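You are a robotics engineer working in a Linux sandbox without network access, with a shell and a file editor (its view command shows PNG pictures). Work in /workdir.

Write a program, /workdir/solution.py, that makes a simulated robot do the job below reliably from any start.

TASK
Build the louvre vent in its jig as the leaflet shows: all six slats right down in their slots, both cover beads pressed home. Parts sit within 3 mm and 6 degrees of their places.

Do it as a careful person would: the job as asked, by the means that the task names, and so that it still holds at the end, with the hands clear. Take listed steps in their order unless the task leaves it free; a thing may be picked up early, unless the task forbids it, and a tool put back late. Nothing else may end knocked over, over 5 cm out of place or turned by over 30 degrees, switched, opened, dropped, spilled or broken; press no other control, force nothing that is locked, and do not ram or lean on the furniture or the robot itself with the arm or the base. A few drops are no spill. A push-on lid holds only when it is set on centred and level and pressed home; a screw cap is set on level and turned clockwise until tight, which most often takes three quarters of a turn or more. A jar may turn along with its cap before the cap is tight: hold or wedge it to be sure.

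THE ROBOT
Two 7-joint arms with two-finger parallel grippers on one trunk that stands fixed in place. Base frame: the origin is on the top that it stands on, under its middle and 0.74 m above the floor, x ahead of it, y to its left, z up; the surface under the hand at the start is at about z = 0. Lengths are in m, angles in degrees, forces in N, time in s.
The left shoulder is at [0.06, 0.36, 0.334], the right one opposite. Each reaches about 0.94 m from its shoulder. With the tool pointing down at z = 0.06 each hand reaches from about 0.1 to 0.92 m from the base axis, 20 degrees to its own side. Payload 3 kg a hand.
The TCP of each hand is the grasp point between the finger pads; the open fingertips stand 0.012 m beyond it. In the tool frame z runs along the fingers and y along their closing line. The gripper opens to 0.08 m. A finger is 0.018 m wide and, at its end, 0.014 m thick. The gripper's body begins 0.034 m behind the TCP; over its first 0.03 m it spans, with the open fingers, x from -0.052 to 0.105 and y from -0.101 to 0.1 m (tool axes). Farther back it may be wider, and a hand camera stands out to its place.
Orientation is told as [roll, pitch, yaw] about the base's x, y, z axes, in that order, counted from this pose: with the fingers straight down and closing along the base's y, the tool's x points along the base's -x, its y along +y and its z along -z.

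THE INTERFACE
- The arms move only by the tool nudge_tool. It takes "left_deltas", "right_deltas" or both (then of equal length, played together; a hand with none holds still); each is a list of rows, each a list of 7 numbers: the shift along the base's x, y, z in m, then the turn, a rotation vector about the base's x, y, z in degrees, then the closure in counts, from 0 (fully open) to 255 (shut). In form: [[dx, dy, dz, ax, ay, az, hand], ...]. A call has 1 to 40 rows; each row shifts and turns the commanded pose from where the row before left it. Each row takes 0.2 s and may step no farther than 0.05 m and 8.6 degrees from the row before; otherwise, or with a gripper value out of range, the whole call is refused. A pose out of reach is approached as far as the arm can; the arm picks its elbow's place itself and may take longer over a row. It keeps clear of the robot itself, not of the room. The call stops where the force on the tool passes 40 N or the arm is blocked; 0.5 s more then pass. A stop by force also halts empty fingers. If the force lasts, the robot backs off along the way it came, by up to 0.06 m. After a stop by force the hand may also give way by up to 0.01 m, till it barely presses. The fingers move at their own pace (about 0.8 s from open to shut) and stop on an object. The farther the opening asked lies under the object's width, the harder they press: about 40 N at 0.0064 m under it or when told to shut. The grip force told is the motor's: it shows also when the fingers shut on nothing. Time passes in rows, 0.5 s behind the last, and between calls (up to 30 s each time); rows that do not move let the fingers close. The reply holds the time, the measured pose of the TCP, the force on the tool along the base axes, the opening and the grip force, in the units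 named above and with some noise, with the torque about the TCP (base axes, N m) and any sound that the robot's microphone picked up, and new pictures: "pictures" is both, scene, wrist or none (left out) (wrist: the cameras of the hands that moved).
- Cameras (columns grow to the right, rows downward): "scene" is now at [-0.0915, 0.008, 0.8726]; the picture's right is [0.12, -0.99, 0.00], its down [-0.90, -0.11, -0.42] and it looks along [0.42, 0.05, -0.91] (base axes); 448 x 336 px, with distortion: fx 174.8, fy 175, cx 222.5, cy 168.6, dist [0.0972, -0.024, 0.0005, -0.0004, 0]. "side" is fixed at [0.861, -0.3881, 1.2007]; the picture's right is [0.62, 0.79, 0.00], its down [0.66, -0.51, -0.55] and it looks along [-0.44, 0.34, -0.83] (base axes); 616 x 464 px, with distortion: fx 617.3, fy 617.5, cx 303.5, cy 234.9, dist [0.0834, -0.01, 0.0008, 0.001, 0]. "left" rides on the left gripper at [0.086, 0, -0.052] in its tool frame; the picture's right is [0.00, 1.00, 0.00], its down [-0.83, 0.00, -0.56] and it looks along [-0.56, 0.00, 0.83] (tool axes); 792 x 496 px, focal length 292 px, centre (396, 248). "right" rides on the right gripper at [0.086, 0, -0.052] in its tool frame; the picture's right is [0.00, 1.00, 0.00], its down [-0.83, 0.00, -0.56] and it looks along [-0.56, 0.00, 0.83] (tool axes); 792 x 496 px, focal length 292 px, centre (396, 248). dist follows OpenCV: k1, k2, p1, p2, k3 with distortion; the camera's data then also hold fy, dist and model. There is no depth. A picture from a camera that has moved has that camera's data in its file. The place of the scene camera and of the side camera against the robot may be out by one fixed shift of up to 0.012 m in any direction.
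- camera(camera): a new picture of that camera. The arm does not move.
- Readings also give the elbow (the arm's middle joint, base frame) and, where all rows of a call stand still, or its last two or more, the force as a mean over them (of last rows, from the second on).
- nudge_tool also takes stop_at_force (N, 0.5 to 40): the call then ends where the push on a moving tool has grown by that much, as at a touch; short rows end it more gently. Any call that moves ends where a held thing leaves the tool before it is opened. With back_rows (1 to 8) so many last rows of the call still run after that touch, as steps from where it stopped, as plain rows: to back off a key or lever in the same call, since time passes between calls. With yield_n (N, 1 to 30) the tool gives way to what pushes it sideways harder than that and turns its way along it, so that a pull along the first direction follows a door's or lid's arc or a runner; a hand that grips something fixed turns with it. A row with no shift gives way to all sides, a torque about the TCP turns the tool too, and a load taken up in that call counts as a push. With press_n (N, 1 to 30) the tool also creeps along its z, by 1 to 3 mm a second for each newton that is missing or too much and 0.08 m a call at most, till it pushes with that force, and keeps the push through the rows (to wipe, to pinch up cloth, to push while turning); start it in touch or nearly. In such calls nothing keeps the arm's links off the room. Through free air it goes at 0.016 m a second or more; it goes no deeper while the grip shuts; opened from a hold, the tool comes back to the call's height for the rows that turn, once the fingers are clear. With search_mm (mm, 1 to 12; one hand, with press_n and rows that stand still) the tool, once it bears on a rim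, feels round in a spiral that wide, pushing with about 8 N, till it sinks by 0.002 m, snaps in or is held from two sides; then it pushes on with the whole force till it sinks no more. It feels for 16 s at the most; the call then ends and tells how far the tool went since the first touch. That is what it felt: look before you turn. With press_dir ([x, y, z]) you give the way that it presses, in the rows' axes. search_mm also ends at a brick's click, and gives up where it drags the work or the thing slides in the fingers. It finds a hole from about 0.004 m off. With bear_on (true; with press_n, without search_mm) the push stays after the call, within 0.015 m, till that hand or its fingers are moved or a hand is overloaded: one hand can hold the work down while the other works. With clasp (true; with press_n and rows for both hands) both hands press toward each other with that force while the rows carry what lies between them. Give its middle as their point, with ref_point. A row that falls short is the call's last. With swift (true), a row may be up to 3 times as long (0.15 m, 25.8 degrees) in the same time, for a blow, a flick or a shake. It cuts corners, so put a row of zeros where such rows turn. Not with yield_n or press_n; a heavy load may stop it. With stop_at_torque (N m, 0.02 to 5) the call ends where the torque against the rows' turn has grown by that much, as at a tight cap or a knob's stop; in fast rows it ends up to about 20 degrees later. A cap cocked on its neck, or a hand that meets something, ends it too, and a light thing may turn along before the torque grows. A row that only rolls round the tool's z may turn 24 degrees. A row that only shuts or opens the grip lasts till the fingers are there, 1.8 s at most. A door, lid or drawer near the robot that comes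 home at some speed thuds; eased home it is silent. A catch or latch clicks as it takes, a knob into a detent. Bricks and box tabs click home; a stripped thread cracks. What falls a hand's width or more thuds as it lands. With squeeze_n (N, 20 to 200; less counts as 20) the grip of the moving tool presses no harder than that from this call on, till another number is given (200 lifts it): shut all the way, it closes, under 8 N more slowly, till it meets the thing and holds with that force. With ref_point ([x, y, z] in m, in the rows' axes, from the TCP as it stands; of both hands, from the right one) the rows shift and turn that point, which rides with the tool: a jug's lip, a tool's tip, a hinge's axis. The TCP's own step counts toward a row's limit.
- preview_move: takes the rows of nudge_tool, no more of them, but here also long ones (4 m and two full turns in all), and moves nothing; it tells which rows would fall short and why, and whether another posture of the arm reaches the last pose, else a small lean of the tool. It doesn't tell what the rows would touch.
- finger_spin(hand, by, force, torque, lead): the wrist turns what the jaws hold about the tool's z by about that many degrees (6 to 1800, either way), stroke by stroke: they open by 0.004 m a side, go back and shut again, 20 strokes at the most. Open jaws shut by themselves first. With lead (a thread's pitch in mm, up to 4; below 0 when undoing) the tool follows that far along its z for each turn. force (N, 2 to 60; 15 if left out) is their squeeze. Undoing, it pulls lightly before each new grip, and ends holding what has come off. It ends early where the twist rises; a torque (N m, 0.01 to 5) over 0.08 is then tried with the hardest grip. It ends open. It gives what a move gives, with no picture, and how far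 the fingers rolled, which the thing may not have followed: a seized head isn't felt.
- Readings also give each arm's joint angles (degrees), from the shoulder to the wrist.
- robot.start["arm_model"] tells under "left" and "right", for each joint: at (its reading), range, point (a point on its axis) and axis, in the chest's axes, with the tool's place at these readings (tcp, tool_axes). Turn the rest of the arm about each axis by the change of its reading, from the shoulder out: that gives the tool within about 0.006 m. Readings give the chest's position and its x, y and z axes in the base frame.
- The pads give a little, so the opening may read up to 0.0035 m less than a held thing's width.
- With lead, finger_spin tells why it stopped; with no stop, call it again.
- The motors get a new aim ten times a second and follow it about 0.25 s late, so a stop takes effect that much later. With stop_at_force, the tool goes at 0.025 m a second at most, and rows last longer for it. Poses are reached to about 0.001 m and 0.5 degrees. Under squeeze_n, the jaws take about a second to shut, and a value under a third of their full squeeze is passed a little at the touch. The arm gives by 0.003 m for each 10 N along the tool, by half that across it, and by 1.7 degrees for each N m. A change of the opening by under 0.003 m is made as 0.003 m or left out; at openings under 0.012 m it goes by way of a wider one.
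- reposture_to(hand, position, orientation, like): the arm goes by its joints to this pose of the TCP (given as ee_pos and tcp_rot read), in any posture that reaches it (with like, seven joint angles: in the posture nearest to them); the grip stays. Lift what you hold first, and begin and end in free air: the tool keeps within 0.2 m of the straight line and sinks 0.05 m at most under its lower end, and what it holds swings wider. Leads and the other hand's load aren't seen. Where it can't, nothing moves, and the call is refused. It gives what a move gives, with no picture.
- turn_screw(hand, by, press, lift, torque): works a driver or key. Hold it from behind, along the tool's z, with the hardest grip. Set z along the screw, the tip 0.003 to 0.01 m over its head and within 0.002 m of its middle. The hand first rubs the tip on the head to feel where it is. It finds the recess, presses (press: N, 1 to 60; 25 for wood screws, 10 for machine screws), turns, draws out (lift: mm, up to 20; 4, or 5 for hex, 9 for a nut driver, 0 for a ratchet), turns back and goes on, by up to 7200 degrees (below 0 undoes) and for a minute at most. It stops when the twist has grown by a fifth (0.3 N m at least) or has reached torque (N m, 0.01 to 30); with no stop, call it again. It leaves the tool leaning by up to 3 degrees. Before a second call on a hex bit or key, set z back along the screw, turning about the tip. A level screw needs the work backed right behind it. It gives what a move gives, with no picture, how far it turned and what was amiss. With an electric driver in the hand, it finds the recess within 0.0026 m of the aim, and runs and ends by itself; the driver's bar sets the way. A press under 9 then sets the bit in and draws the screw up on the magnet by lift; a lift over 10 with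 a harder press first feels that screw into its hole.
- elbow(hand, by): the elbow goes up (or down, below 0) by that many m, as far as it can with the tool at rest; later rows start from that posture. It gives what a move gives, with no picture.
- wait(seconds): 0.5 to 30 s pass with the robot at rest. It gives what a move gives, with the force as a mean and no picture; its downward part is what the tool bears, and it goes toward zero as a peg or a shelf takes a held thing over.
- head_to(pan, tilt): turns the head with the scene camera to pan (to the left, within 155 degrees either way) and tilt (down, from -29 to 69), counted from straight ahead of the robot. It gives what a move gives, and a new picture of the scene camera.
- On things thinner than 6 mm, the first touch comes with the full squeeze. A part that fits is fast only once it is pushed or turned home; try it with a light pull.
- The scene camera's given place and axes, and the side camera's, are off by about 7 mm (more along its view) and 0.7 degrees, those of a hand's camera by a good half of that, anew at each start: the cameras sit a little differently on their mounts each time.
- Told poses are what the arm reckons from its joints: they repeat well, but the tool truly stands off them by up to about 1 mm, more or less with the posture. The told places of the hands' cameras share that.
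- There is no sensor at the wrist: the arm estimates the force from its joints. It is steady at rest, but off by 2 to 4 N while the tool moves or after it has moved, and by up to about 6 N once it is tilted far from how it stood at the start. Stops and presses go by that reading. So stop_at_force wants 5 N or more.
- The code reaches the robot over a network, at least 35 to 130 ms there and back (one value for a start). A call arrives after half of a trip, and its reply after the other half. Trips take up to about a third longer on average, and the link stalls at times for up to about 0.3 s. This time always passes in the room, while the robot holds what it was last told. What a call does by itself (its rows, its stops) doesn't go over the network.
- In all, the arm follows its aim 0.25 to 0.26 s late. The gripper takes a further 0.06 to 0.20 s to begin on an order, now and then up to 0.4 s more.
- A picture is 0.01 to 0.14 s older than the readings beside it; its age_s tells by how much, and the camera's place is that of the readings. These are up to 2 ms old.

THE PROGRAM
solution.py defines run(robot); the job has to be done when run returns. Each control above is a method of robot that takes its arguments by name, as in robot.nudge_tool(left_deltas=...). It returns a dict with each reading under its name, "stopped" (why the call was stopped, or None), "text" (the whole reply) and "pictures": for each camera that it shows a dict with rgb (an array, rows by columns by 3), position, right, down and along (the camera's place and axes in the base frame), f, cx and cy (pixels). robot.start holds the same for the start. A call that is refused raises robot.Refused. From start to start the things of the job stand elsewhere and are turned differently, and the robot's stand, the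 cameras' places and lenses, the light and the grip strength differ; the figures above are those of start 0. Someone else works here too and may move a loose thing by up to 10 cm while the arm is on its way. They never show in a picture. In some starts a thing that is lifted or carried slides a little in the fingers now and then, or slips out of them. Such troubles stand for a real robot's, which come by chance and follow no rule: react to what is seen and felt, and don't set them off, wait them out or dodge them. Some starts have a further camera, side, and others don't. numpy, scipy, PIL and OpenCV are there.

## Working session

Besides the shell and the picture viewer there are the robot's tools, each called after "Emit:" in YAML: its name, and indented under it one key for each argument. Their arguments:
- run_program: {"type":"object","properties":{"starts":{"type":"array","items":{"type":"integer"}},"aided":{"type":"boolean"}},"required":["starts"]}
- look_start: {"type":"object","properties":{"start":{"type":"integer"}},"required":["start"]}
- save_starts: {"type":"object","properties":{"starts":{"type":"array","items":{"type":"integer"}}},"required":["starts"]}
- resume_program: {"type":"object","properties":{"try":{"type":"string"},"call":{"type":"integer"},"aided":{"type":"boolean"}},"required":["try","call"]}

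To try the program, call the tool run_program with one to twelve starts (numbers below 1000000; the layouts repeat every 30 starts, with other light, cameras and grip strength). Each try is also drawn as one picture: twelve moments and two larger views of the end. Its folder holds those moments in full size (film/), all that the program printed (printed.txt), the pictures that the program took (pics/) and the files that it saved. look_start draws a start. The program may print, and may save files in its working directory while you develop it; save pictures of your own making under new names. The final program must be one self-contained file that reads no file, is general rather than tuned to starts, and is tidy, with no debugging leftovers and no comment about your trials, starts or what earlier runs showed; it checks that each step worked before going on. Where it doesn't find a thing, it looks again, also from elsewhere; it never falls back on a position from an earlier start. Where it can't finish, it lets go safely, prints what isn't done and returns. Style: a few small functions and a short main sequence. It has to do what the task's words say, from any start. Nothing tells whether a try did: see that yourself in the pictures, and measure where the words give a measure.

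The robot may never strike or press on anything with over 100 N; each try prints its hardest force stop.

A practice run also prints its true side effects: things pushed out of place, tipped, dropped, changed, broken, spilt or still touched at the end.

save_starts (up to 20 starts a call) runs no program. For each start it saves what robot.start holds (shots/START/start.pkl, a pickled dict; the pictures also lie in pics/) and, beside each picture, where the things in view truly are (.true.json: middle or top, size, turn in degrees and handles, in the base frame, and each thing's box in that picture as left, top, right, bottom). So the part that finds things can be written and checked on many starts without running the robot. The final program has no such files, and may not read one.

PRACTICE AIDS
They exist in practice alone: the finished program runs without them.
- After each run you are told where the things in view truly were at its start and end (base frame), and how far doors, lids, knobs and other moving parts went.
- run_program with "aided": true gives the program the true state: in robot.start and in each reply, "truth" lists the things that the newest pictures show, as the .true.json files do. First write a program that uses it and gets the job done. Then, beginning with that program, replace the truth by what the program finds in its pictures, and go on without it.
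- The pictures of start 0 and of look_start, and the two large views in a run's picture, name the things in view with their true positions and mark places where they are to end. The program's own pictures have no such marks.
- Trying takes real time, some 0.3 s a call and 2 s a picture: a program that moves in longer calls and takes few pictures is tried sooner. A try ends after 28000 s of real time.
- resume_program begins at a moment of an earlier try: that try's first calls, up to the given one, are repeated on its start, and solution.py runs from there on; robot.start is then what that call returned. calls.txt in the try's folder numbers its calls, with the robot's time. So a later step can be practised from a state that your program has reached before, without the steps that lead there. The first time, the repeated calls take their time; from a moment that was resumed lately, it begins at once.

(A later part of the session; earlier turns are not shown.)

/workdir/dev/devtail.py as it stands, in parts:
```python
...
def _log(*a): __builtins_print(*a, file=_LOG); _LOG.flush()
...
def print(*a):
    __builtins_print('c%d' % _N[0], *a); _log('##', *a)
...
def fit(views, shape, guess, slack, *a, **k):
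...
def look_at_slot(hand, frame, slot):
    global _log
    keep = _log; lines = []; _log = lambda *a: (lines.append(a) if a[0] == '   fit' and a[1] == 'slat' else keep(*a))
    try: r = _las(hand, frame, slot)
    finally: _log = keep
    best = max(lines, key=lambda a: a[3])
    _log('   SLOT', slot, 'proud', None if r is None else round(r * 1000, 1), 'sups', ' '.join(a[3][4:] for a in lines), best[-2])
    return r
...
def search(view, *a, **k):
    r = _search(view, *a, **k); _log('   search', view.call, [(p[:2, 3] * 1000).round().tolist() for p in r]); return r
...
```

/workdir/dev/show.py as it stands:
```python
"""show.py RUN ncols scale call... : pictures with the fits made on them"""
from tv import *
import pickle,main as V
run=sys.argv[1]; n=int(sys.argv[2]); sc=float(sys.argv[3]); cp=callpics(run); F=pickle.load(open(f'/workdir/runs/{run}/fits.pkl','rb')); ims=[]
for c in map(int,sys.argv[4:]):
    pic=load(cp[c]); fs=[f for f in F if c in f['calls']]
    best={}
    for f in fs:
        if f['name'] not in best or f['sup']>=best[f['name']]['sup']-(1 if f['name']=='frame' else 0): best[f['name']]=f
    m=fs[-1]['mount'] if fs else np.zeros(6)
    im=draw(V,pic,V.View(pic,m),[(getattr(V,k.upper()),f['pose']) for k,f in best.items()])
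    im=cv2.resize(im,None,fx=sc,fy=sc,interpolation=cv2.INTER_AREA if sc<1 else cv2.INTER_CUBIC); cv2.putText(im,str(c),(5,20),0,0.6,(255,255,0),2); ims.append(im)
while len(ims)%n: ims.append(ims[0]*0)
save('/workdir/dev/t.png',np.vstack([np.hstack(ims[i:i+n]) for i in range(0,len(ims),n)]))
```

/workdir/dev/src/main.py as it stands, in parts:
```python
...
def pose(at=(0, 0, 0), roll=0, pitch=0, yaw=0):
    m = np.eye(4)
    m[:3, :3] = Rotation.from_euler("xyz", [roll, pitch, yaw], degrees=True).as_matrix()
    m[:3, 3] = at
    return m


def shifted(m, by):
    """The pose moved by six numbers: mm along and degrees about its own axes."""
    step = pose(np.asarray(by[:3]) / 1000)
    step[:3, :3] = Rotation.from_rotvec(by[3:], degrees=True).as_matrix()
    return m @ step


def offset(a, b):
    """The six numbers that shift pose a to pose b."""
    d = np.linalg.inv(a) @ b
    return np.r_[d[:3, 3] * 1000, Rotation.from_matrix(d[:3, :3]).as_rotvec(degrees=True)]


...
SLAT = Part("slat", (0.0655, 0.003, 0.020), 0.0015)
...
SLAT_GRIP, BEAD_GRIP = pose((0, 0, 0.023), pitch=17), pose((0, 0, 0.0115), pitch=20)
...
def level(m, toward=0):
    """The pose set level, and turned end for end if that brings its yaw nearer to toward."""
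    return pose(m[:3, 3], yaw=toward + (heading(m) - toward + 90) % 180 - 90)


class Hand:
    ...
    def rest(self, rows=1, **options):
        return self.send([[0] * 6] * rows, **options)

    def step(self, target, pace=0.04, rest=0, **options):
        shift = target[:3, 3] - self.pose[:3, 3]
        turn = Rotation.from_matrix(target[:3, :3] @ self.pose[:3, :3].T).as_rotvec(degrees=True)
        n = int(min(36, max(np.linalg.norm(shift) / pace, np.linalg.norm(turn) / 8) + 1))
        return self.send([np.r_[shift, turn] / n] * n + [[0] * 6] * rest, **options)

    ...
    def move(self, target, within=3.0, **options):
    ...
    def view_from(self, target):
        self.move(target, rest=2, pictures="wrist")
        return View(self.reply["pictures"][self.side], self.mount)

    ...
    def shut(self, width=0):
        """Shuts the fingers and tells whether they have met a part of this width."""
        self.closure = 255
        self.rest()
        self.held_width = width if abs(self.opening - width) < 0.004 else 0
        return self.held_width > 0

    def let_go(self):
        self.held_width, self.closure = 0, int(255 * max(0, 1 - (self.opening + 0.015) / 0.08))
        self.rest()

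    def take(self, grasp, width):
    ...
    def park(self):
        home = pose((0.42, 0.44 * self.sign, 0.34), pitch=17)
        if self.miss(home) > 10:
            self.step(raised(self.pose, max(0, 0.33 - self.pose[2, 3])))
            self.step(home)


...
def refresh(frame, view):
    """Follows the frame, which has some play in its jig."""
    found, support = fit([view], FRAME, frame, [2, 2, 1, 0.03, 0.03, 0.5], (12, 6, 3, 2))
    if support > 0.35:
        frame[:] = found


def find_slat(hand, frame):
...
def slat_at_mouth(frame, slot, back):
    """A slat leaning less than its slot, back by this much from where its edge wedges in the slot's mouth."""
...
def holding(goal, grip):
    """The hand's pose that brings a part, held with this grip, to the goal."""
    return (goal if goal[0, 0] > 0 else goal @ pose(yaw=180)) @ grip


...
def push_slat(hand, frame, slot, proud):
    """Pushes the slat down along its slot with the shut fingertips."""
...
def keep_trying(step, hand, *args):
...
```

```bash
cd /workdir; cut -c1-200 runs/014_start101/log.txt | sed -n 48,125p
```

```text
25 l nudge t53 n7 g255  [358.8 264.5 131. ] [-0.2, 16.9, -0.3] F [-0.7, -2.3, -2.7] op4.9 [  8  -8   8 161   8  44   9] 
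26 l nudge t55 n7 g255 pictu [374.3  97.8 110.4] [31.9, 14.5, 8.8] F [-0.1, -0.2, -0.9] op4.9 [ 23  19  20 130 -16  68  60] 
   fit frame [26] sup 0.97 moved [ 0.03 -0.32  0.05  0.   -0.    0.01] at [360.   69.8  56. ] [ 0. -0. -0.] ERR [-0.  -0.2 -0. ] true yaw -90.0 tilt 0 
   fit slat [26] sup 0.96 moved [-0.41 -0.26  0.16  0.09  0.03 -0.11] at [373.9 109.3  90.6] [30.9  0.  -0.2] ERR [-0.1  0.3 -0.4] true yaw -90.0 tilt 31 
27 l nudge t56 n2 g255  [360.1  98.4  99.5] [32.3, 14.3, 8.9] F [-0.1, -2.1, -0.6] op4.9 [ 24  19  21 132 -16  66  62] 
28 l nudge t57 n1 g255  [361.1  98.   98.1] [31.9, 14.5, 8.8] F [-0.4, -1.6, -0.6] op4.9 [ 24  19  21 132 -16  66  61] 
29 l nudge t57 n1 g255  [359.8  98.5  97.8] [32.2, 14.3, 9.3] F [-0.6, -2.7, 0.0] op4.9 [ 24  19  21 132 -16  66  62] 
30 l nudge t61 n16 g255 stop_ [360.3 109.4  86.9] [32.1, 14.4, 9.2] F [-0.7, -3.8, 0.0] op4.9 [ 23  20  20 133 -17  64  62] 
31 l nudge t62 n1 g191  [360.2 109.3  86.9] [32.2, 14.4, 8.7] F [-0.9, -3.6, 0.1] op20.0 [ 23  20  20 133 -17  64  61] 
32 l nudge t63 n2 g191  [360.2 109.4  86.9] [32.2, 14.4, 8.7] F [-1.0, -3.6, 0.2] op20.0 [ 23  20  20 133 -17  64  61] 
33 l nudge t64 n1 g255  [360.2 109.4  86.8] [32.2, 14.4, 8.7] F [-1.0, -3.5, 0.2] op0.0 [ 23  20  20 133 -17  64  61] 
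34 l nudge t65 n4 g255  [359.7 109.7 116.7] [32.1, 14.4, 8.7] F [0.6, -1.4, -2.3] op0.0 [ 23  16  21 134 -15  67  60] 
35 l nudge t67 n6 g255 pictu [423.6 126.7 158.4] [-0.2, 20.3, 0.0] F [-1.0, -1.7, -1.1] op0.0 [ 10   6  20 137  10  55  23] 
   fit frame [35] sup 0.98 moved [-0.08  0.22 -0.21  0.    0.    0.07] at [359.9  70.   55.8] [ 0. -0.  0.] ERR [-0.1  0.  -0.2] true yaw -90.0 tilt 0 
   SLOT 0 proud -0.2 sups 0.75 0.75 0.03 0.00 0.00 0.01 0.00 0.00 0.05 ERR [-0.1 -0.3 -0.2] true yaw -90.0 tilt 46
36 l nudge t68 n3 g255 pictu [422.6  97.7 156.9] [0.0, 19.8, 0.0] F [-1.0, 0.4, -1.6] op0.0 [ 12   8  21 135   9  54  26] 
   fit frame [36] sup 0.98 moved [0.22 0.2  0.28 0.   0.   0.01] at [360.1  70.2  56. ] [ 0. -0.  0.] ERR [0.1 0.2 0. ] true yaw -90.0 tilt 0 
   SLOT 1 proud None sups 0.00 0.02 0.00 0.00 0.00 0.00 0.00 0.00 0.04 ERR [  0.1 -52.5  23.5] true yaw -90.0 tilt 46
37 l nudge t71 n8 g255 pictu [423.1 320.3 182.6] [0.3, 20.1, 0.1] F [-1.4, -1.8, -0.5] op0.0 [ -2  -6   7 147   3  58   4] 
   search 37 [[359.0, 315.0], [359.0, 363.0], [333.0, 362.0]]
38 l nudge t72 n4 g255 pictu [421.7 315.7 133.5] [-0.3, 20.1, -0.1] F [-1.4, -0.6, -0.3] op0.0 [ -2   1   8 149   3  50   4] 
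   search 38 [[360.0, 314.0]]
   fit slat [38] sup 1.00 moved [-0.22  0.54  0.29 -0.01 -0.   -0.1 ] at [359.7 314.8  43.3] [-0.  -0.  -0.1] ERR [-0.3 -0.2  0.3] true yaw -90.0 tilt 0 
39 l nudge t74 n4 g172  [360.  314.3 105.7] [0.2, 16.9, 0.1] F [-0.8, -1.7, -0.2] op26.0 [  0  -4   9 162   4  39   4] 
40 l nudge t76 n10 g172 stop_ [360.1 314.6  67.3] [0.2, 16.9, 0.1] F [0.1, -0.2, 0.1] op26.0 [  0   4   8 162   3  31   5] 
41 l nudge t77 n1 g172 stop_ [359.9 314.3  66.1] [-0.3, 17.0, 0.0] F [0.2, 0.4, 0.0] op26.0 [ -1   4   8 162   4  31   4] 
42 l nudge t78 n1 g255  [359.4 314.9  66. ] [-0.3, 17.0, 0.0] F [0.1, 0.2, -0.2] op4.9 [ -1   4   8 162   4  31   4] 
43 l nudge t80 n7 g255  [358.9 314.7 131.1] [-0.3, 17.1, 0.0] F [-1.3, 0.0, -3.5] op4.9 [  0  -9   8 162   6  44   3] 
44 l nudge t82 n9 g255 pictu [374.7  68.5 110.4] [32.0, 14.4, 8.7] F [-0.2, -0.5, -0.6] op4.9 [ 21  22  25 125 -17  70  63] 
   fit frame [44] sup 0.99 moved [-0.16 -0.02 -0.03  0.   -0.   -0.06] at [360.   70.2  56. ] [ 0. -0. -0.] ERR [-0.   0.2  0. ] true yaw -90.0 tilt 0 
   fit slat [44] sup 0.96 moved [-0.07 -0.13  0.13  0.14 -0.01 -0.48] at [374.7  80.1  90.7] [31.   0.1 -0.6] ERR [-0.3 -0.9 -0.3] true yaw -90.0 tilt 32 
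45 l nudge t83 n2 g255  [360.   70.   99.2] [32.1, 14.4, 9.2] F [0.0, -1.8, -0.2] op4.9 [ 22  22  25 127 -17  68  64] 
46 l nudge t84 n1 g255  [360.2  69.8  98.1] [32.1, 14.4, 9.3] F [0.0, -2.1, -0.4] op4.9 [ 22  23  25 127 -17  68  65] 
47 l nudge t87 n16 g255 stop_ [360.   76.1  91.8] [32.1, 14.1, 9.2] F [-0.9, -1.4, -1.0] op4.9 [ 22  23  24 128 -18  67  65] stopped in row 13 (left hand): TOUCH
48 l nudge t88 n3 g255  [360.2  69.1  98.1] [31.7, 14.3, 9.5] F [-1.5, -0.7, -2.3] op4.9 [ 22  22  25 128 -17  68  65] 
49 l nudge t90 n3 g255 pictu [374.3  69.5 110.4] [32.4, 14.6, 9.6] F [-1.5, -1.4, -2.1] op4.9 [ 22  22  24 125 -17  71  63] 
   fit frame [49] sup 0.97 moved [ 0.29  0.09 -0.08  0.   -0.    0.05] at [360.2  70.3  55.9] [ 0. -0.  0.] ERR [ 0.3  0.3 -0.1] true yaw -90.0 tilt 0 
   fit slat [49] sup 0.96 moved [-0.06 -0.07  0.13  0.15 -0.   -0.35] at [374.1  81.3  90.8] [31.4  0.3  0.3] ERR [-0.9  0.3 -0.2] true yaw -90.0 tilt 32 
50 l nudge t91 n2 g255  [359.8  69.1  98.9] [31.7, 14.3, 8.9] F [0.7, -0.2, -0.2] op4.9 [ 22  22  25 128 -17  68  64] 
51 l nudge t91 n1 g255  [360.3  69.4  97.7] [32.0, 14.1, 9.5] F [0.2, -0.7, -0.2] op4.9 [ 22  23  25 127 -17  68  65] 
52 l nudge t92 n1 g255  [360.   69.5  98.8] [32.0, 14.2, 9.4] F [0.1, -0.5, -0.4] op4.9 [ 22  22  25 127 -17  68  65] 
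53 l nudge t95 n17 g255 stop_ [360.2  76.9  91.9] [32.0, 14.4, 9.1] F [-1.0, -2.9, -0.3] op4.9 [ 22  23  24 128 -17  67  64] stopped in row 12 (left hand): TOUCH
54 l nudge t96 n3 g255  [360.7  69.2  98. ] [32.0, 14.5, 9.1] F [-0.6, -1.7, -2.4] op4.9 [ 22  23  25 127 -17  68  64] 
55 l nudge t98 n3 g255 pictu [374.3  69.6 110.8] [32.1, 14.5, 9.1] F [-0.9, -1.3, -2.5] op4.9 [ 22  22  24 125 -17  70  63] 
   fit frame [55] sup 0.99 moved [ 0.07 -0.24  0.    0.   -0.    0.02] at [360.3  70.1  55.9] [ 0. -0.  0.] ERR [ 0.3  0.1 -0.1] true yaw -90.0 tilt 0 
   fit slat [55] sup 0.96 moved [ 0.04 -0.52  0.15  0.09  0.   -0.09] at [374.3  80.9  90.9] [31.1  0.   0.1] ERR [-0.7 -0.1 -0.1] true yaw -90.0 tilt 31 
56 l nudge t99 n2 g255  [361.1  69.6  98.7] [32.0, 14.5, 9.1] F [0.3, -2.4, 0.0] op4.9 [ 22  23  24 127 -17  68  64] 
57 l nudge t103 n17 g255 stop_ [361.1  79.1  89.7] [32.1, 14.2, 9.0] F [-1.3, -2.4, 0.6] op4.9 [ 22  23  24 129 -18  66  64] stopped in row 17 (left hand): TOUCH
58 l nudge t104 n4 g255  [360.8  69.4  97.4] [31.7, 14.8, 9.4] F [1.1, -0.3, -2.6] op4.9 [ 22  23  24 127 -16  68  64] 
59 l nudge t105 n3 g255 pictu [374.6  69.6 111. ] [32.2, 14.6, 9.1] F [-0.6, -1.7, -0.7] op4.9 [ 22  22  24 125 -17  70  63] 
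   fit frame [59] sup 0.98 moved [ 0.22 -0.35  0.01  0.   -0.    0.1 ] at [360.5  69.7  55.9] [ 0.  -0.   0.1] ERR [-0.5 -0.3 -0.1] true yaw -90.0 tilt 0 
   fit slat [59] sup 0.92 moved [ 0.23 -0.31 -0.06 -0.1  -0.01 -0.01] at [374.8  81.2  91.1] [30.9  0.1  0.1] ERR [-1.2  0.2  0.1] true yaw -90.0 tilt 32 
60 l nudge t106 n2 g255  [358.8  68.5  98.7] [32.1, 14.2, 9.1] F [0.7, -1.8, -0.5] op4.9 [ 23  22  24 127 -17  68  65] 
61 l nudge t110 n17 g255 stop_ [359.6  78.3  89.6] [32.2, 14.3, 9.1] F [0.3, -3.7, -0.5] op4.9 [ 22  23  24 128 -18  66  64] stopped in row 17 (left hand): TOUCH
62 l nudge t112 n4 g255  [359.   68.3  98.6] [32.4, 14.8, 9.1] F [0.1, -0.7, -1.9] op4.9 [ 23  23  24 127 -16  68  64] 
63 l nudge t113 n3 g255 pictu [374.4  69.2 110.3] [32.2, 14.3, 9.0] F [-1.5, -1.8, -2.9] op4.9 [ 22  22  24 125 -17  70  63] 
   fit frame [63] sup 0.99 moved [ 0.21  0.35 -0.14  0.   -0.   -0.02] at [360.7  70.1  55.8] [ 0.  -0.   0.1] ERR [-0.2  0.1 -0.2] true yaw -90.0 tilt 0 
   fit slat [63] sup 0.88 moved [ 0.4  -0.09 -0.07 -0.07 -0.02  0.2 ] at [374.9  81.   90.5] [31.  -0.3  0.2] ERR [-1.1  0.  -0.5] true yaw -90.0 tilt 32 
64 l nudge t114 n2 g255  [360.3  70.3  98.3] [32.4, 14.7, 9.1] F [0.7, -1.6, -1.4] op4.9 [ 23  23  24 127 -17  68  64] 
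65 l nudge t118 n16 g255 stop_ [360.3  79.2  89.8] [32.3, 14.4, 8.9] F [-0.2, -3.2, -1.5] op4.9 [ 22  23  24 128 -18  67  64] stopped in row 16 (left hand): TOUCH
66 l nudge t119 n4 g255  [360.1  70.   98.8] [32.3, 14.5, 8.8] F [-0.4, -1.4, -2.3] op4.9 [ 23  22  24 127 -17  68  64] 
67 l nudge t120 n3 g255 pictu [374.4  68.6 110.4] [32.3, 14.5, 8.8] F [-1.6, -2.1, -2.0] op4.9 [ 23  22  24 125 -17  70  63] 
   fit frame [67] sup 0.96 moved [-0.01  0.32  0.33  0.    0.   -0.13] at [360.7  70.4  56.1] [ 0. -0. -0.] ERR [-0.3 -0.6  0.1] true yaw -90.0 tilt 0 
   fit slat [67] sup 0.88 moved [ 0.37 -0.11 -0.07 -0.07 -0.02  0.27] at [374.8  80.4  90.6] [31.1 -0.1  0. ] ERR [-1.2  0.4 -0.4] true yaw -90.0 tilt 31 
68 l nudge t121 n2 g255  [360.3  68.6  98.9] [32.1, 15.1, 8.9] F [0.5, -1.9, -0.2] op4.9 [ 23  23  24 127 -16  68  63] 
69 l nudge t125 n17 g255 stop_ [360.9  78.7  89.3] [32.4, 14.2, 8.8] F [0.0, -3.2, 0.1] op4.9 [ 23  23  23 128 -18  66  64] stopped in row 17 (left hand): TOUCH
70 l nudge t126 n1 g191  [360.9  78.7  89.2] [32.4, 14.2, 8.8] F [0.3, -3.1, -0.6] op20.0 [ 23  23  23 128 -18  66  64] 
71 l nudge t127 n2 g191  [360.9  78.6  89.3] [32.4, 14.2, 8.8] F [0.4, -3.1, -0.5] op20.0 [ 23  23  23 128 -18  66  64] 
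72 l nudge t128 n1 g255  [360.9  78.6  89.3] [32.4, 14.2, 8.8] F [0.4, -3.0, -0.6] op0.0 [ 23  23  23 128 -18  66  64] 
73 l nudge t130 n4 g255  [360.3  78.9 118.9] [32.3, 14.2, 8.7] F [-0.1, -2.9, -3.7] op0.0 [ 22  19  24 129 -16  70  62] 
74 l nudge t132 n6 g255 pictu [424.6  97.7 158. ] [-0.1, 20.1, 0.0] F [-2.3, -1.7, -2.7] op0.0 [  8   9  25 134   9  55  27] 
   fit frame [74] sup 0.96 moved [ 0.01  0.15 -0.34 -0.   -0.    0.02] at [360.7  70.5  55.8] [ 0. -0.  0.] ERR [-0.2 -0.5 -0.2] true yaw -90.0 tilt 0 
   SLOT 1 proud None sups 0.03 0.04 0.02 0.12 0.11 0.04 0.03 0.04 0.05 ERR [-3.3  1.4 -3.4] true yaw -88.0 tilt 53
## fit_slat: the slat is not down in its slot
75 l nudge t133 n2 g255  [424.2  97.4 178.3] [0.0, 20.0, 0.0] F [0.5, -1.3, -3.2] op0.0 [  8   6  25 134  10  58  26] 
76 l nudge t134 n3 g255 pictu [423.5  97.9 157.3] [0.0, 20.1, 0.0] F [-0.1, -2.6, -1.0] op0.0 [  8   9  25 135   9  54  27] 
   fit frame [76] sup 0.96 moved [ 0.22 -0.08  0.24 -0.   -0.   -0.01] at [361.   70.4  56. ] [ 0. -0.  0.] ERR [-0.  -0.5  0. ] true yaw -90.0 tilt 0 
   SLOT 1 proud None sups 0.04 0.04 0.03 0.12 0.11 0.04 0.04 0.04 0.05 ERR [-3.   1.2 -3. ] true yaw -88.0 tilt 53
```

```bash
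cd /workdir; for s in 100 101 102 103 104 105 106 107 108 109 110 111; do echo "== $s"; grep -E "^. in " runs/010_start$s/log.txt | sed -E 's/.*err (\[[^]]*\]).* F (\[[^]]*\]).*\] +(.{0,22}).*/\1\2\3;/' | tr -d '\n'; echo; done; cd dev; python3 show.py 014_start101 2 1 26 44 67 74
```

```text
== 100
[ 0.  -0.2 -0.3][0.5, 0.2, -0.3];[-0.4 -0.1  0.2][-0.6, -0.8, 0.1];[ 0.  -0.7 -0.1][-0.7, 1.0, 1.7];[0.3 0.6 0. ][-0.8, -1.9, 1.8];[ 0.2 -0.4  0. ][-0.4, -0.6, 1.6];[-0.4 -0.6  0.7][0.4, 1.3, 1.1];[-0.5 -0.3  7.7][0.6, 1.4, 1.3]stopped in row 10 (lef;[-0.3 -0.3 -0.6][1.1, -0.4, -0.1];
== 101
[-0.3 -4.2  4.3][0.4, -3.3, 0.2]stopped in row 12 (lef;[ 0.3 -1.4  0. ][-0.8, -1.7, 1.7]stopped in row 16 (lef;[-0.1 -1.9  2.4][0.9, -0.3, 1.6]stopped in row 16 (rig;[ 0.3 -5.6  5.4][0.7, 0.4, 0.6]stopped in row 11 (rig;[-0.1 -2.   3.2][0.4, -1.9, 0.7]stopped in row 15 (rig;[ 0.2  0.2 -0.7][0.3, -0.7, 2.8];
== 102
[ 0.  -1.  -0.3][-2.3, 0.4, 0.3];[ 0.5  0.4 -0.1][-2.2, -2.9, 0.4];[-0.5 -0.1  0.4][-1.3, -2.4, 0.3];[ 0.2 -0.8  0.1][1.9, -3.2, 2.9];[ 0.  -3.8  5.9][-0.4, -2.5, 0.1]stopped in row 12 (rig;[ 0.1 -1.   1.2][1.2, -3.1, -0.6]stopped in row 16 (rig;[ 0.1 -0.1  0. ][-1.5, 0.0, 0.8];[0.2 0.5 0.2][0.0, -1.5, -0.9];
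== 103
[ 0.6 -0.2  0.4][-1.8, 0.4, 1.7];[ 0.4 -0.3  0.4][-0.4, -0.5, 0.2];[-0.1 -0.2  1.1][-1.2, -2.2, 0.4];[-0.1  0.1 -0.5][-2.1, -3.0, 0.6];[-0.1 -0.2  0.5][-2.1, -3.1, -2.0];[ 0.7 -0.4 -0.1][-0.3, -4.5, 1.5];[-0.1 -0.2  0.4][-0.7, 2.1, -1.0];[ 0.3  0.7 -0.2][-2.2, -0.1, 0.1];
== 104
[ 0.  -4.4  4.1][0.9, 0.7, -0.6]stopped in row 13 (lef;[ 0.3  0.  -0.2][0.5, -0.9, -1.6];[ 0.2 -0.2 -0.3][0.2, 0.1, -0.6];[-0.1  0.7 -0.4][-2.4, -1.6, 0.4];[-0.1 -0.8  0.2][-1.7, 2.0, 2.8];[0.2 0.7 0.1][-1.9, -1.7, 2.1];[0.2 0.7 0. ][0.3, 0.3, 0.1];
== 105
[-0.6 -0.3  0.6][-2.5, -1.3, 0.4];[-0.3 -0.8  0.4][-2.9, 1.2, 0.9];[ 0.4  0.2 -0.7][-2.0, 0.9, 1.0];[0.  0.5 0.5][0.1, -0.1, 1.6];[ 0.1 -1.3  1.1][1.6, 0.8, 5.0];[0.1 0.4 0.4][-1.4, 0.7, 3.9];[0.2 0.2 0.6][-2.3, 2.1, -0.3];[ 0.3  0.2 -0.2][0.7, -0.7, 0.1];
== 106
[-0.6  0.  -0.1][-0.3, -2.5, -1.1];[-0.3  0.5 -0.1][-1.6, -0.1, -3.1];[-0.2  0.   0.2][-1.5, -0.5, -1.6];[ 0.  -1.   2.2][-3.1, -0.2, 1.4]stopped in row 17 (rig;[-0.6  0.2  0.7][-1.8, 0.1, -0.7];[-0.1  0.4  0.4][-1.3, -0.7, -0.8];[ 0.3 -0.1  2.6][-5.9, -0.6, 9.5];
== 107
[-0.4 -0.3  0.3][0.9, 0.1, -0.7];[-0.2  0.5 -0.2][0.8, -0.6, 1.1];[-0.3  0.1 -0.5][2.2, 0.5, -0.8];[ 0.   0.7 -0.5][0.1, -0.1, 0.8];[ 0.   0.1 -0.6][0.0, 1.3, 0.9];
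== 108
[-0.4 -0.4  0.8][0.4, -1.8, -3.4];[-0.8  0.8 -0.5][-1.8, -1.2, -4.4];[-0.2  0.8 -0.1][-2.0, -0.7, -3.1];[ 0.4 -1.1  0.6][-1.1, -1.1, 0.4]stopped in row 17 (rig;[0.  0.  0.4][-1.1, -2.2, 0.1];[ 0.1 -4.5  4.5][-0.4, -0.6, 0.8]stopped in row 13 (rig;[ 0.4 -0.9  6.4][-1.8, -0.6, -3.0]stopped in row 14 (lef;[-0.2 -0.1  0.4][0.5, 0.5, 2.2];
== 109
[ 0.5 -4.4  4.5][-0.5, -0.5, 1.4]stopped in row 13 (lef;[ 0.2 -0.2  0.9][1.0, -1.3, 2.7];[ 0.5 -1.2  0.9][2.2, 0.0, 6.5];[ 0.3 -0.2  0.2][-0.2, 0.2, -1.9];[ 0.1 -1.1  0.7][1.5, -0.6, 0.8];[-0.2  0.  -0.1][-1.0, 0.5, -0.4]stopped in row 17 (rig;[ 0.3 -0.2  0. ][-0.7, -0.8, 2.1];[ 0.2 -0.1  0. ][0.7, -1.4, 1.2];
== 110
[0.  0.  0.8][-0.2, -1.6, -1.4];[ 0.8  0.  -0.6][-0.7, 0.1, -0.3];[-0.1 -0.6  0. ][1.5, 0.7, 0.8];[-0.2  0.1  0.5][0.6, -0.8, 1.2];[ 0.2  0.1 -0.3][0.6, -2.2, 1.0];[0.6 0.1 1.1][-1.8, 2.4, 4.0];[-0.3  0.4 -0.4][-1.0, 0.5, 2.5];
== 111
[-0.6  0.6  0.7][0.3, 1.7, -1.2];[-0.3  0.4 -0.2][-2.6, 3.7, -0.7];[-0.4 -0.1  1. ][0.6, 1.7, 0.8];[-0.7  0.  -0.1][0.8, -1.0, 0.0];[ 0.  -0.1 -0.2][-0.4, -1.0, -0.2];[-0.4  0.2 -0.1][0.1, -2.7, 1.0];[-0.5 -0.3  0.2][-1.3, 1.3, 3.5];[0.  1.2 3.9][-0.6, -0.6, 1.8]stopped in row 13 (rig;
```

View /workdir/dev/t.png

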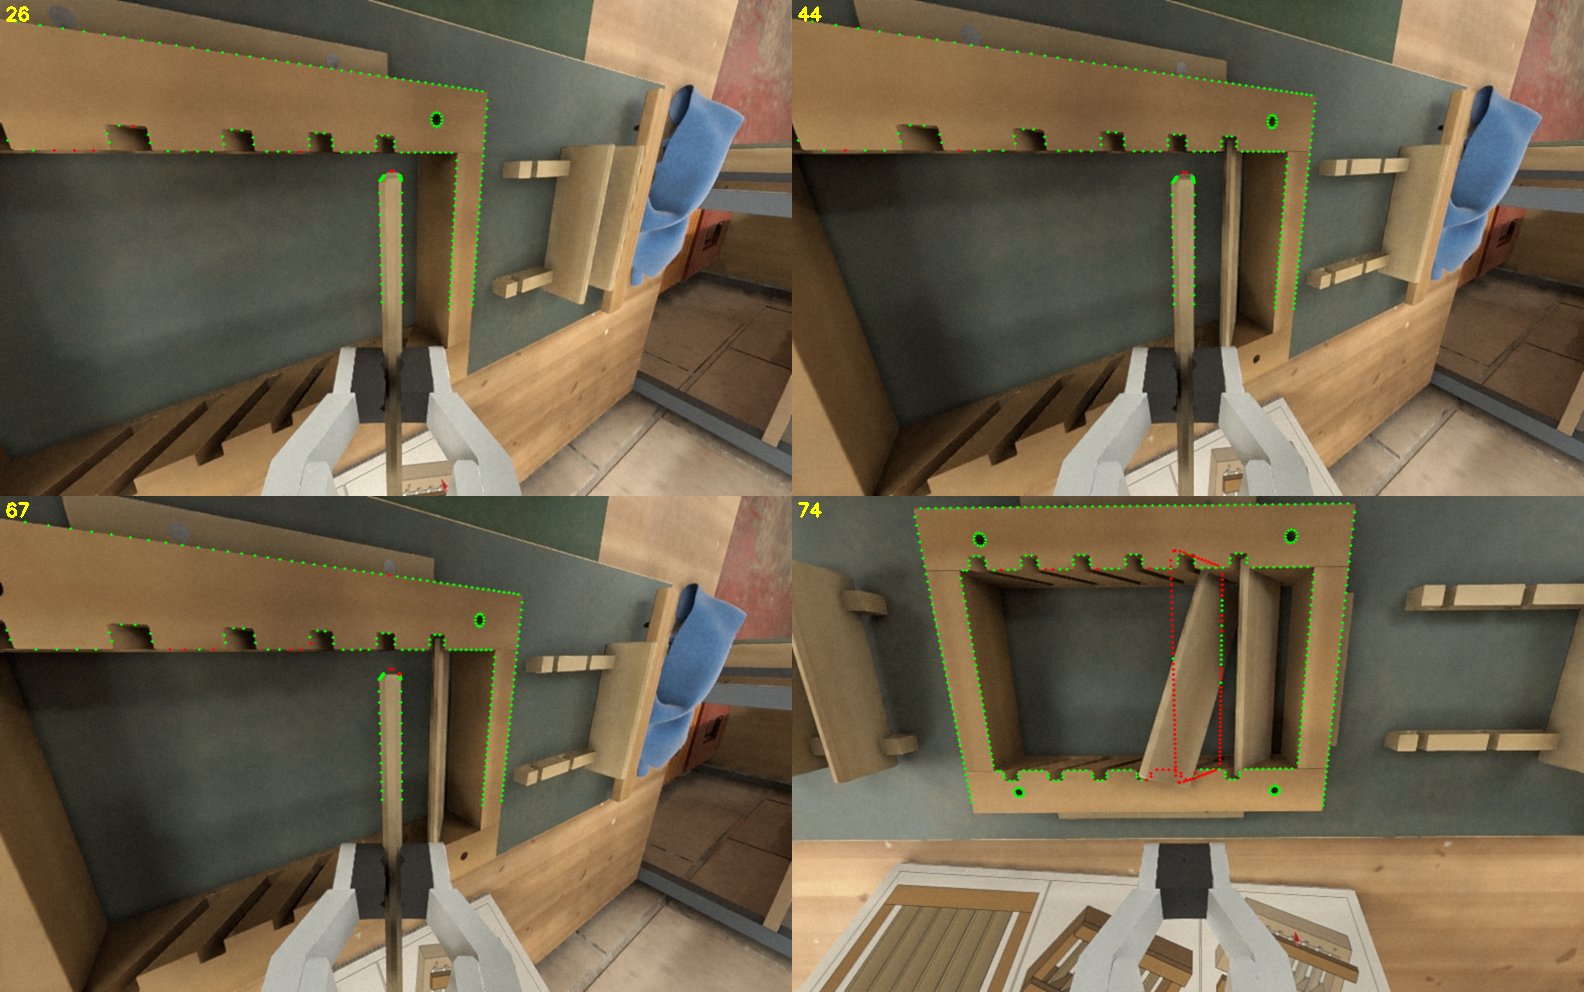

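```bash
cd /workdir; ls runs/010_start104/pics | head -40; python3 - <<'EOF'
import cv2,glob,numpy as np
ims=[]
for s in (101,102,104,108,109):
    fs=sorted(f for f in glob.glob(f'/workdir/runs/010_start{s}/pics/*.png') if 'left' in f or 'right' in f)
    fs=[f for f in fs if '/000_' not in f]
    print(s,[f.split('/')[-1] for f in fs])
for s in (101,102,104,108,109,111):
    fs=sorted(glob.glob(f'/workdir/runs/010_start{s}/film/*'))
    print([f.split('/')[-1] for f in fs]); break
EOF
```

```text
000_left.json
000_left.png
000_right.json
000_right.png
000_scene.json
000_scene.png
000_side.json
000_side.png
013_left.json
013_left.png
028_left.json
028_left.png
044_left.json
044_left.png
063_right.json
063_right.png
078_right.json
078_right.png
093_right.json
093_right.png
112_left.json
112_left.png
140_right.json
140_right.png
101 ['013_left.png', '028_left.png', '038_left.png', '057_right.png', '072_right.png', '087_right.png', '107_left.png', '135_right.png']
102 ['014_left.png', '029_left.png', '044_left.png', '063_right.png', '078_right.png', '093_right.png', '112_left.png', '142_right.png']
104 ['013_left.png', '028_left.png', '044_left.png', '063_right.png', '078_right.png', '093_right.png', '112_left.png', '140_right.png']
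108 ['013_left.png', '029_left.png', '044_left.png', '063_right.png', '078_right.png', '093_right.png', '112_left.png', '142_right.png']
109 ['013_left.png', '029_left.png', '044_left.png', '063_right.png', '078_right.png', '093_right.png', '112_left.png', '142_right.png']
['00_0s.png', '01_12s.png', '02_28s.png', '03_40s.png', '04_62s.png', '05_74s.png', '06_90s.png', '07_100s.png', '08_122s.png', '09_136s.png', '10_162s.png', '11_171s.png']
```

```bash
cd /workdir; python3 - <<'EOF'
import cv2,glob,numpy as np
ims=[]
for s in (101,102,104,108,109,111):
    f=sorted(glob.glob(f'/workdir/runs/010_start{s}/pics/1*_left.png'))[-1]
    im=cv2.imread(f); cv2.putText(im,str(s),(5,25),0,0.9,(0,255,255),2); ims.append(cv2.resize(im,None,fx=.75,fy=.75,interpolation=cv2.INTER_AREA))
cv2.imwrite('dev/t.png',np.vstack([np.hstack(ims[:3]),np.hstack(ims[3:])]))
EOF
cut -c1-200 runs/014_start105/log.txt | grep -E "SLOT|TOUCH|##|heard" | head -40
```

```text
   SLOT 0 proud None sups 0.00 0.01 0.00 0.00 0.01 0.01 0.02 0.01 0.05 ERR [  -0.4 -145.2   20.3] true yaw -90.0 tilt 0
   SLOT 0 proud -0.2 sups 0.74 0.72 0.05 0.06 0.01 0.01 0.01 0.01 0.36 ERR [-0.3 -0.4  0.5] true yaw -90.0 tilt 46
   SLOT 1 proud None sups 0.00 0.01 0.01 0.01 0.01 0.01 0.00 0.02 0.04 ERR [ -0.6 -53.2  24.4] true yaw -90.0 tilt 46
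   SLOT 1 proud 0.1 sups 0.71 0.71 0.00 0.12 0.12 0.11 0.01 0.01 0.36 ERR [-0.5 -0.3  0.7] true yaw -90.0 tilt 46
   SLOT 2 proud None sups 0.00 0.01 0.01 0.01 0.00 0.01 0.01 0.01 0.05 ERR [ -0.5 -53.   24.3] true yaw -90.0 tilt 46
   SLOT 2 proud -0.0 sups 0.71 0.71 0.00 0.24 0.22 0.22 0.02 0.01 0.36 ERR [-0.2 -0.1  1. ] true yaw -90.0 tilt 46
   SLOT 3 proud None sups 0.00 0.02 0.01 0.01 0.01 0.01 0.01 0.01 0.05 ERR [  1.1 -51.4  24. ] true yaw -90.0 tilt 46
   SLOT 3 proud -0.3 sups 0.76 0.76 0.01 0.01 0.05 0.07 0.01 0.00 0.05 ERR [1.3 1.3 0.7] true yaw -90.0 tilt 46
   SLOT 4 proud None sups 0.00 0.01 0.00 0.01 0.01 0.01 0.00 0.00 0.09 ERR [  1.2 -51.1  24. ] true yaw -90.0 tilt 46
   SLOT 4 proud -0.2 sups 0.74 0.74 0.00 0.00 0.02 0.00 0.00 0.01 0.08 ERR [0.5 1.5 0.7] true yaw -90.0 tilt 46
   SLOT 5 proud None sups 0.00 0.00 0.00 0.00 0.00 0.00 0.00 0.00 0.00 ERR [  0.6 -27.4   0.6] true yaw -90.0 tilt 46
   SLOT 5 proud -0.1 sups 0.74 0.74 0.00 0.03 0.04 0.00 0.00 0.00 0.00 ERR [1.7 1.7 0.7] true yaw -90.0 tilt 46
135 l nudge t249 n10 g255 stop_ [386.   21.3  82.1] [0.1, 19.9, -89.6] F [-2.8, 1.5, 1.3] op29.2 [  6  28  43 130 -40  54 -10] stopped in row 7 (left hand): TOUCH
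143 l nudge t274 n11 g255 stop_ [385.1  20.1  79.1] [0.3, 22.0, -89.5] F [-1.9, 2.0, 0.3] op29.2 [  9  28  40 128 -40  56 -10] stopped in row 9 (left hand): TOUCH
150 l nudge t299 n10 g255 stop_ [385.6  19.7  78.3] [0.0, 24.2, -89.8] F [-2.2, 1.7, 0.9] op29.2 [ 12  29  39 127 -40  58 -10] stopped in row 10 (left hand): TOUCH
158 l nudge t326 n10 g255 stop_ [385.3  20.1  74.5] [-0.3, 25.5, -89.7] F [-2.5, 1.5, 0.5] op29.2 [ 14  29  37 126 -39  59 -10] stopped in row 10 (left hand): TOUCH
167 l nudge t352 n10 g255 stop_ [385.1  19.5  75. ] [0.4, 28.4, -89.6] F [-2.8, 1.8, 1.2] op29.6 [ 17  30  35 124 -39  62 -10] stopped in row 8 (left hand): TOUCH
176 l nudge t379 n11 g255 stop_ [384.8  18.7  75.6] [-0.1, 30.8, -89.9] F [-1.5, 1.8, 1.4] op29.6 [ 19  31  33 122 -38  65 -10] stopped in row 10 (left hand): TOUCH
## place_bead: the bead's dowels do not find their holes
204 l nudge t441 n11 g255 stop_ [385.   20.7  80.8] [-0.1, 20.1, -89.6] F [-2.5, 0.5, -0.4] op29.2 [ 17  24  32 130 -34  50 -15] stopped in row 9 (left hand): TOUCH
212 l nudge t459 n12 g255 press,press [385.3 -47.6  80.9] [0.2, 9.8, -90.0] F [-6.7, 9.9, 30.5] op0.0 [ 19  28  32 126 -32  43 -14]  heard: snap
235 r nudge t503 n10 g255 stop_ [236.6  21.6  80.5] [0.1, 20.4, 90.6] F [1.7, 1.1, -0.9] op29.2 [ 46  17  21 138 -20  46  -8] stopped in row 8 (right hand): TOUCH
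242 r nudge t516 n12 g255 stop_ [237.3  92.1  81.3] [-0.2, 9.6, 90.0] F [-0.4, 0.2, 1.4] op0.0 [ 46  21  22 133 -19  38  -6] stopped in row 12 (right hand): TOUCH
247 r nudge t526 n12 g255 stop_ [238.5 -48.2  81.3] [0.1, 10.0, 90.2] F [-0.3, -0.8, 1.0] op0.0 [ 38   6  22 157 -16  27 -16] stopped in row 12 (right hand): TOUCH
```

View /workdir/dev/t.png

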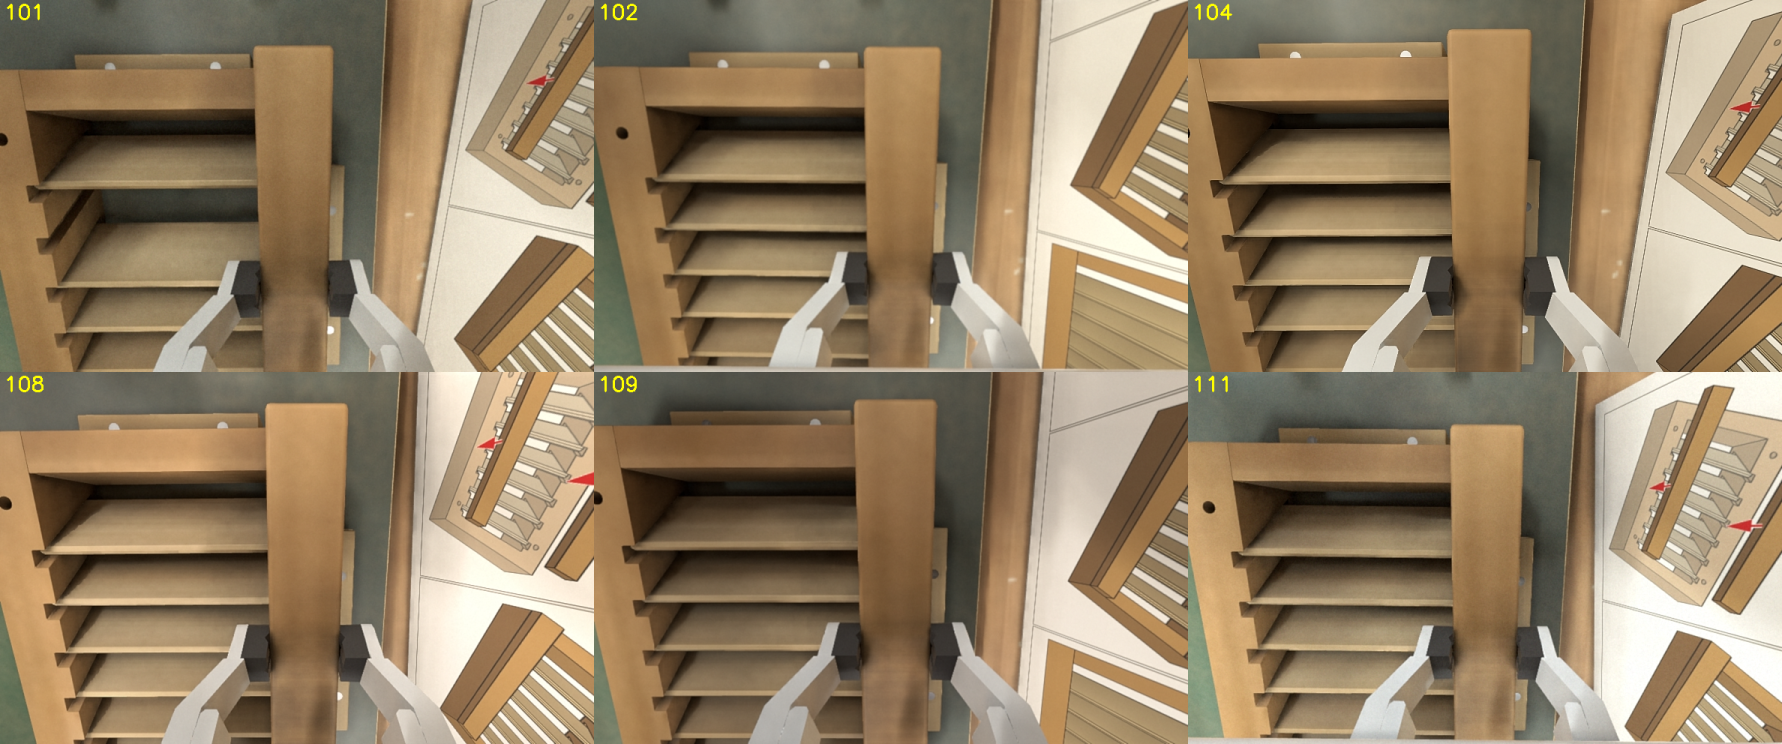

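```bash
cd /workdir/dev; cat > exp2.py <<'EOF'

import os as _os
def _exp(robot):
    left, right = Hand(robot, "left"), Hand(robot, "right")
    other, frames = {left: right, right: left}, {}
    m = _re.search(r'start(\d+)', _os.getcwd()); no = int(m.group(1)) if m else int(abs(robot.start['left_ee_pos'][0] * 1e4 + robot.start['right_ee_pos'][1] * 1e4))
    kind, unit = [(0, 1), (0, -1), (0, 1), (0, -1), (1, 1.4), (1, -1.4), (1, 1.4), (1, -1.4), (5, .9), (5, -.9), (4, 1.5), (4, -1.5)][no % 12]
    _log(_os.getcwd(), no)
    right.park()
    for hand in (right, left):
        other[hand].park(); frames[hand] = keep_trying(calibrate, hand)
    def one(hand, frame, slot):
        d = np.zeros(6); d[kind] = unit * (0.8, -0.8, 1.4, -1.4, 2.0, -2.0)[slot]
        hand.take(level(find_slat(hand, frame) @ pose((0, 0, 0.018))) @ pose((0, 0, -0.018)) @ SLAT_GRIP, 2 * SLAT.half[1])
        grip = SLAT_GRIP
        view = hand.view_from(pose((0.014, 0, 0.012)) @ holding(slat_at_mouth(frame, slot, 0.016), grip))
        refresh(frame, view)
        slat, _ = fit([view], SLAT, hand.pose @ np.linalg.inv(SLAT_GRIP), [2, 2, 0.7, 0.3, 0.3, 1], (10, 5, 2, 2))
        grip = np.linalg.inv(slat) @ hand.pose
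        before, mouth = (pose((0, 0.0003, 0)) @ shifted(slat_at_mouth(frame, slot, back), d) @ grip for back in (0.016, 0))
        hand.move(before, within=0.7, pace=0.01)
        st = hand.step(mouth, pace=0.001, stop_at_force=6)
        hand.view()
        e = offset(slat_at_mouth(frame, slot, 0), hand.pose @ np.linalg.inv(grip)); F = hand.reply[hand.side + '_ft_force']
        hand.let_go(); hand.rest(2); hand.view()
        again = hand.shut(0.006)
        if again: hand.let_go()
        hand.move(hand.pose @ pose((0, 0, 0.03)), pace=0.01)
        p = look_at_slot(hand, frame, slot); q = p
        if p is not None and p > 0.0018: push_slat(hand, frame, slot, p); q = look_at_slot(hand, frame, slot)
        print('EXP', 'xyzrpw'[kind], '%.1f' % d[kind], 'stop' if st else 'free', e.round(1), F, 'regrip' if again else '', p and round(p * 1000, 1), q and round(q * 1000, 1))
        return q is not None and q < 0.0018
    for slot in range(6):
        hand = left if slot < 3 else right
        other[hand].park()
        if not keep_trying(one, hand, frames[hand], slot): break
_run = _exp
EOF
cat src/main.py devtail.py exp2.py > ../solution.py
```

```text
(no output)
```

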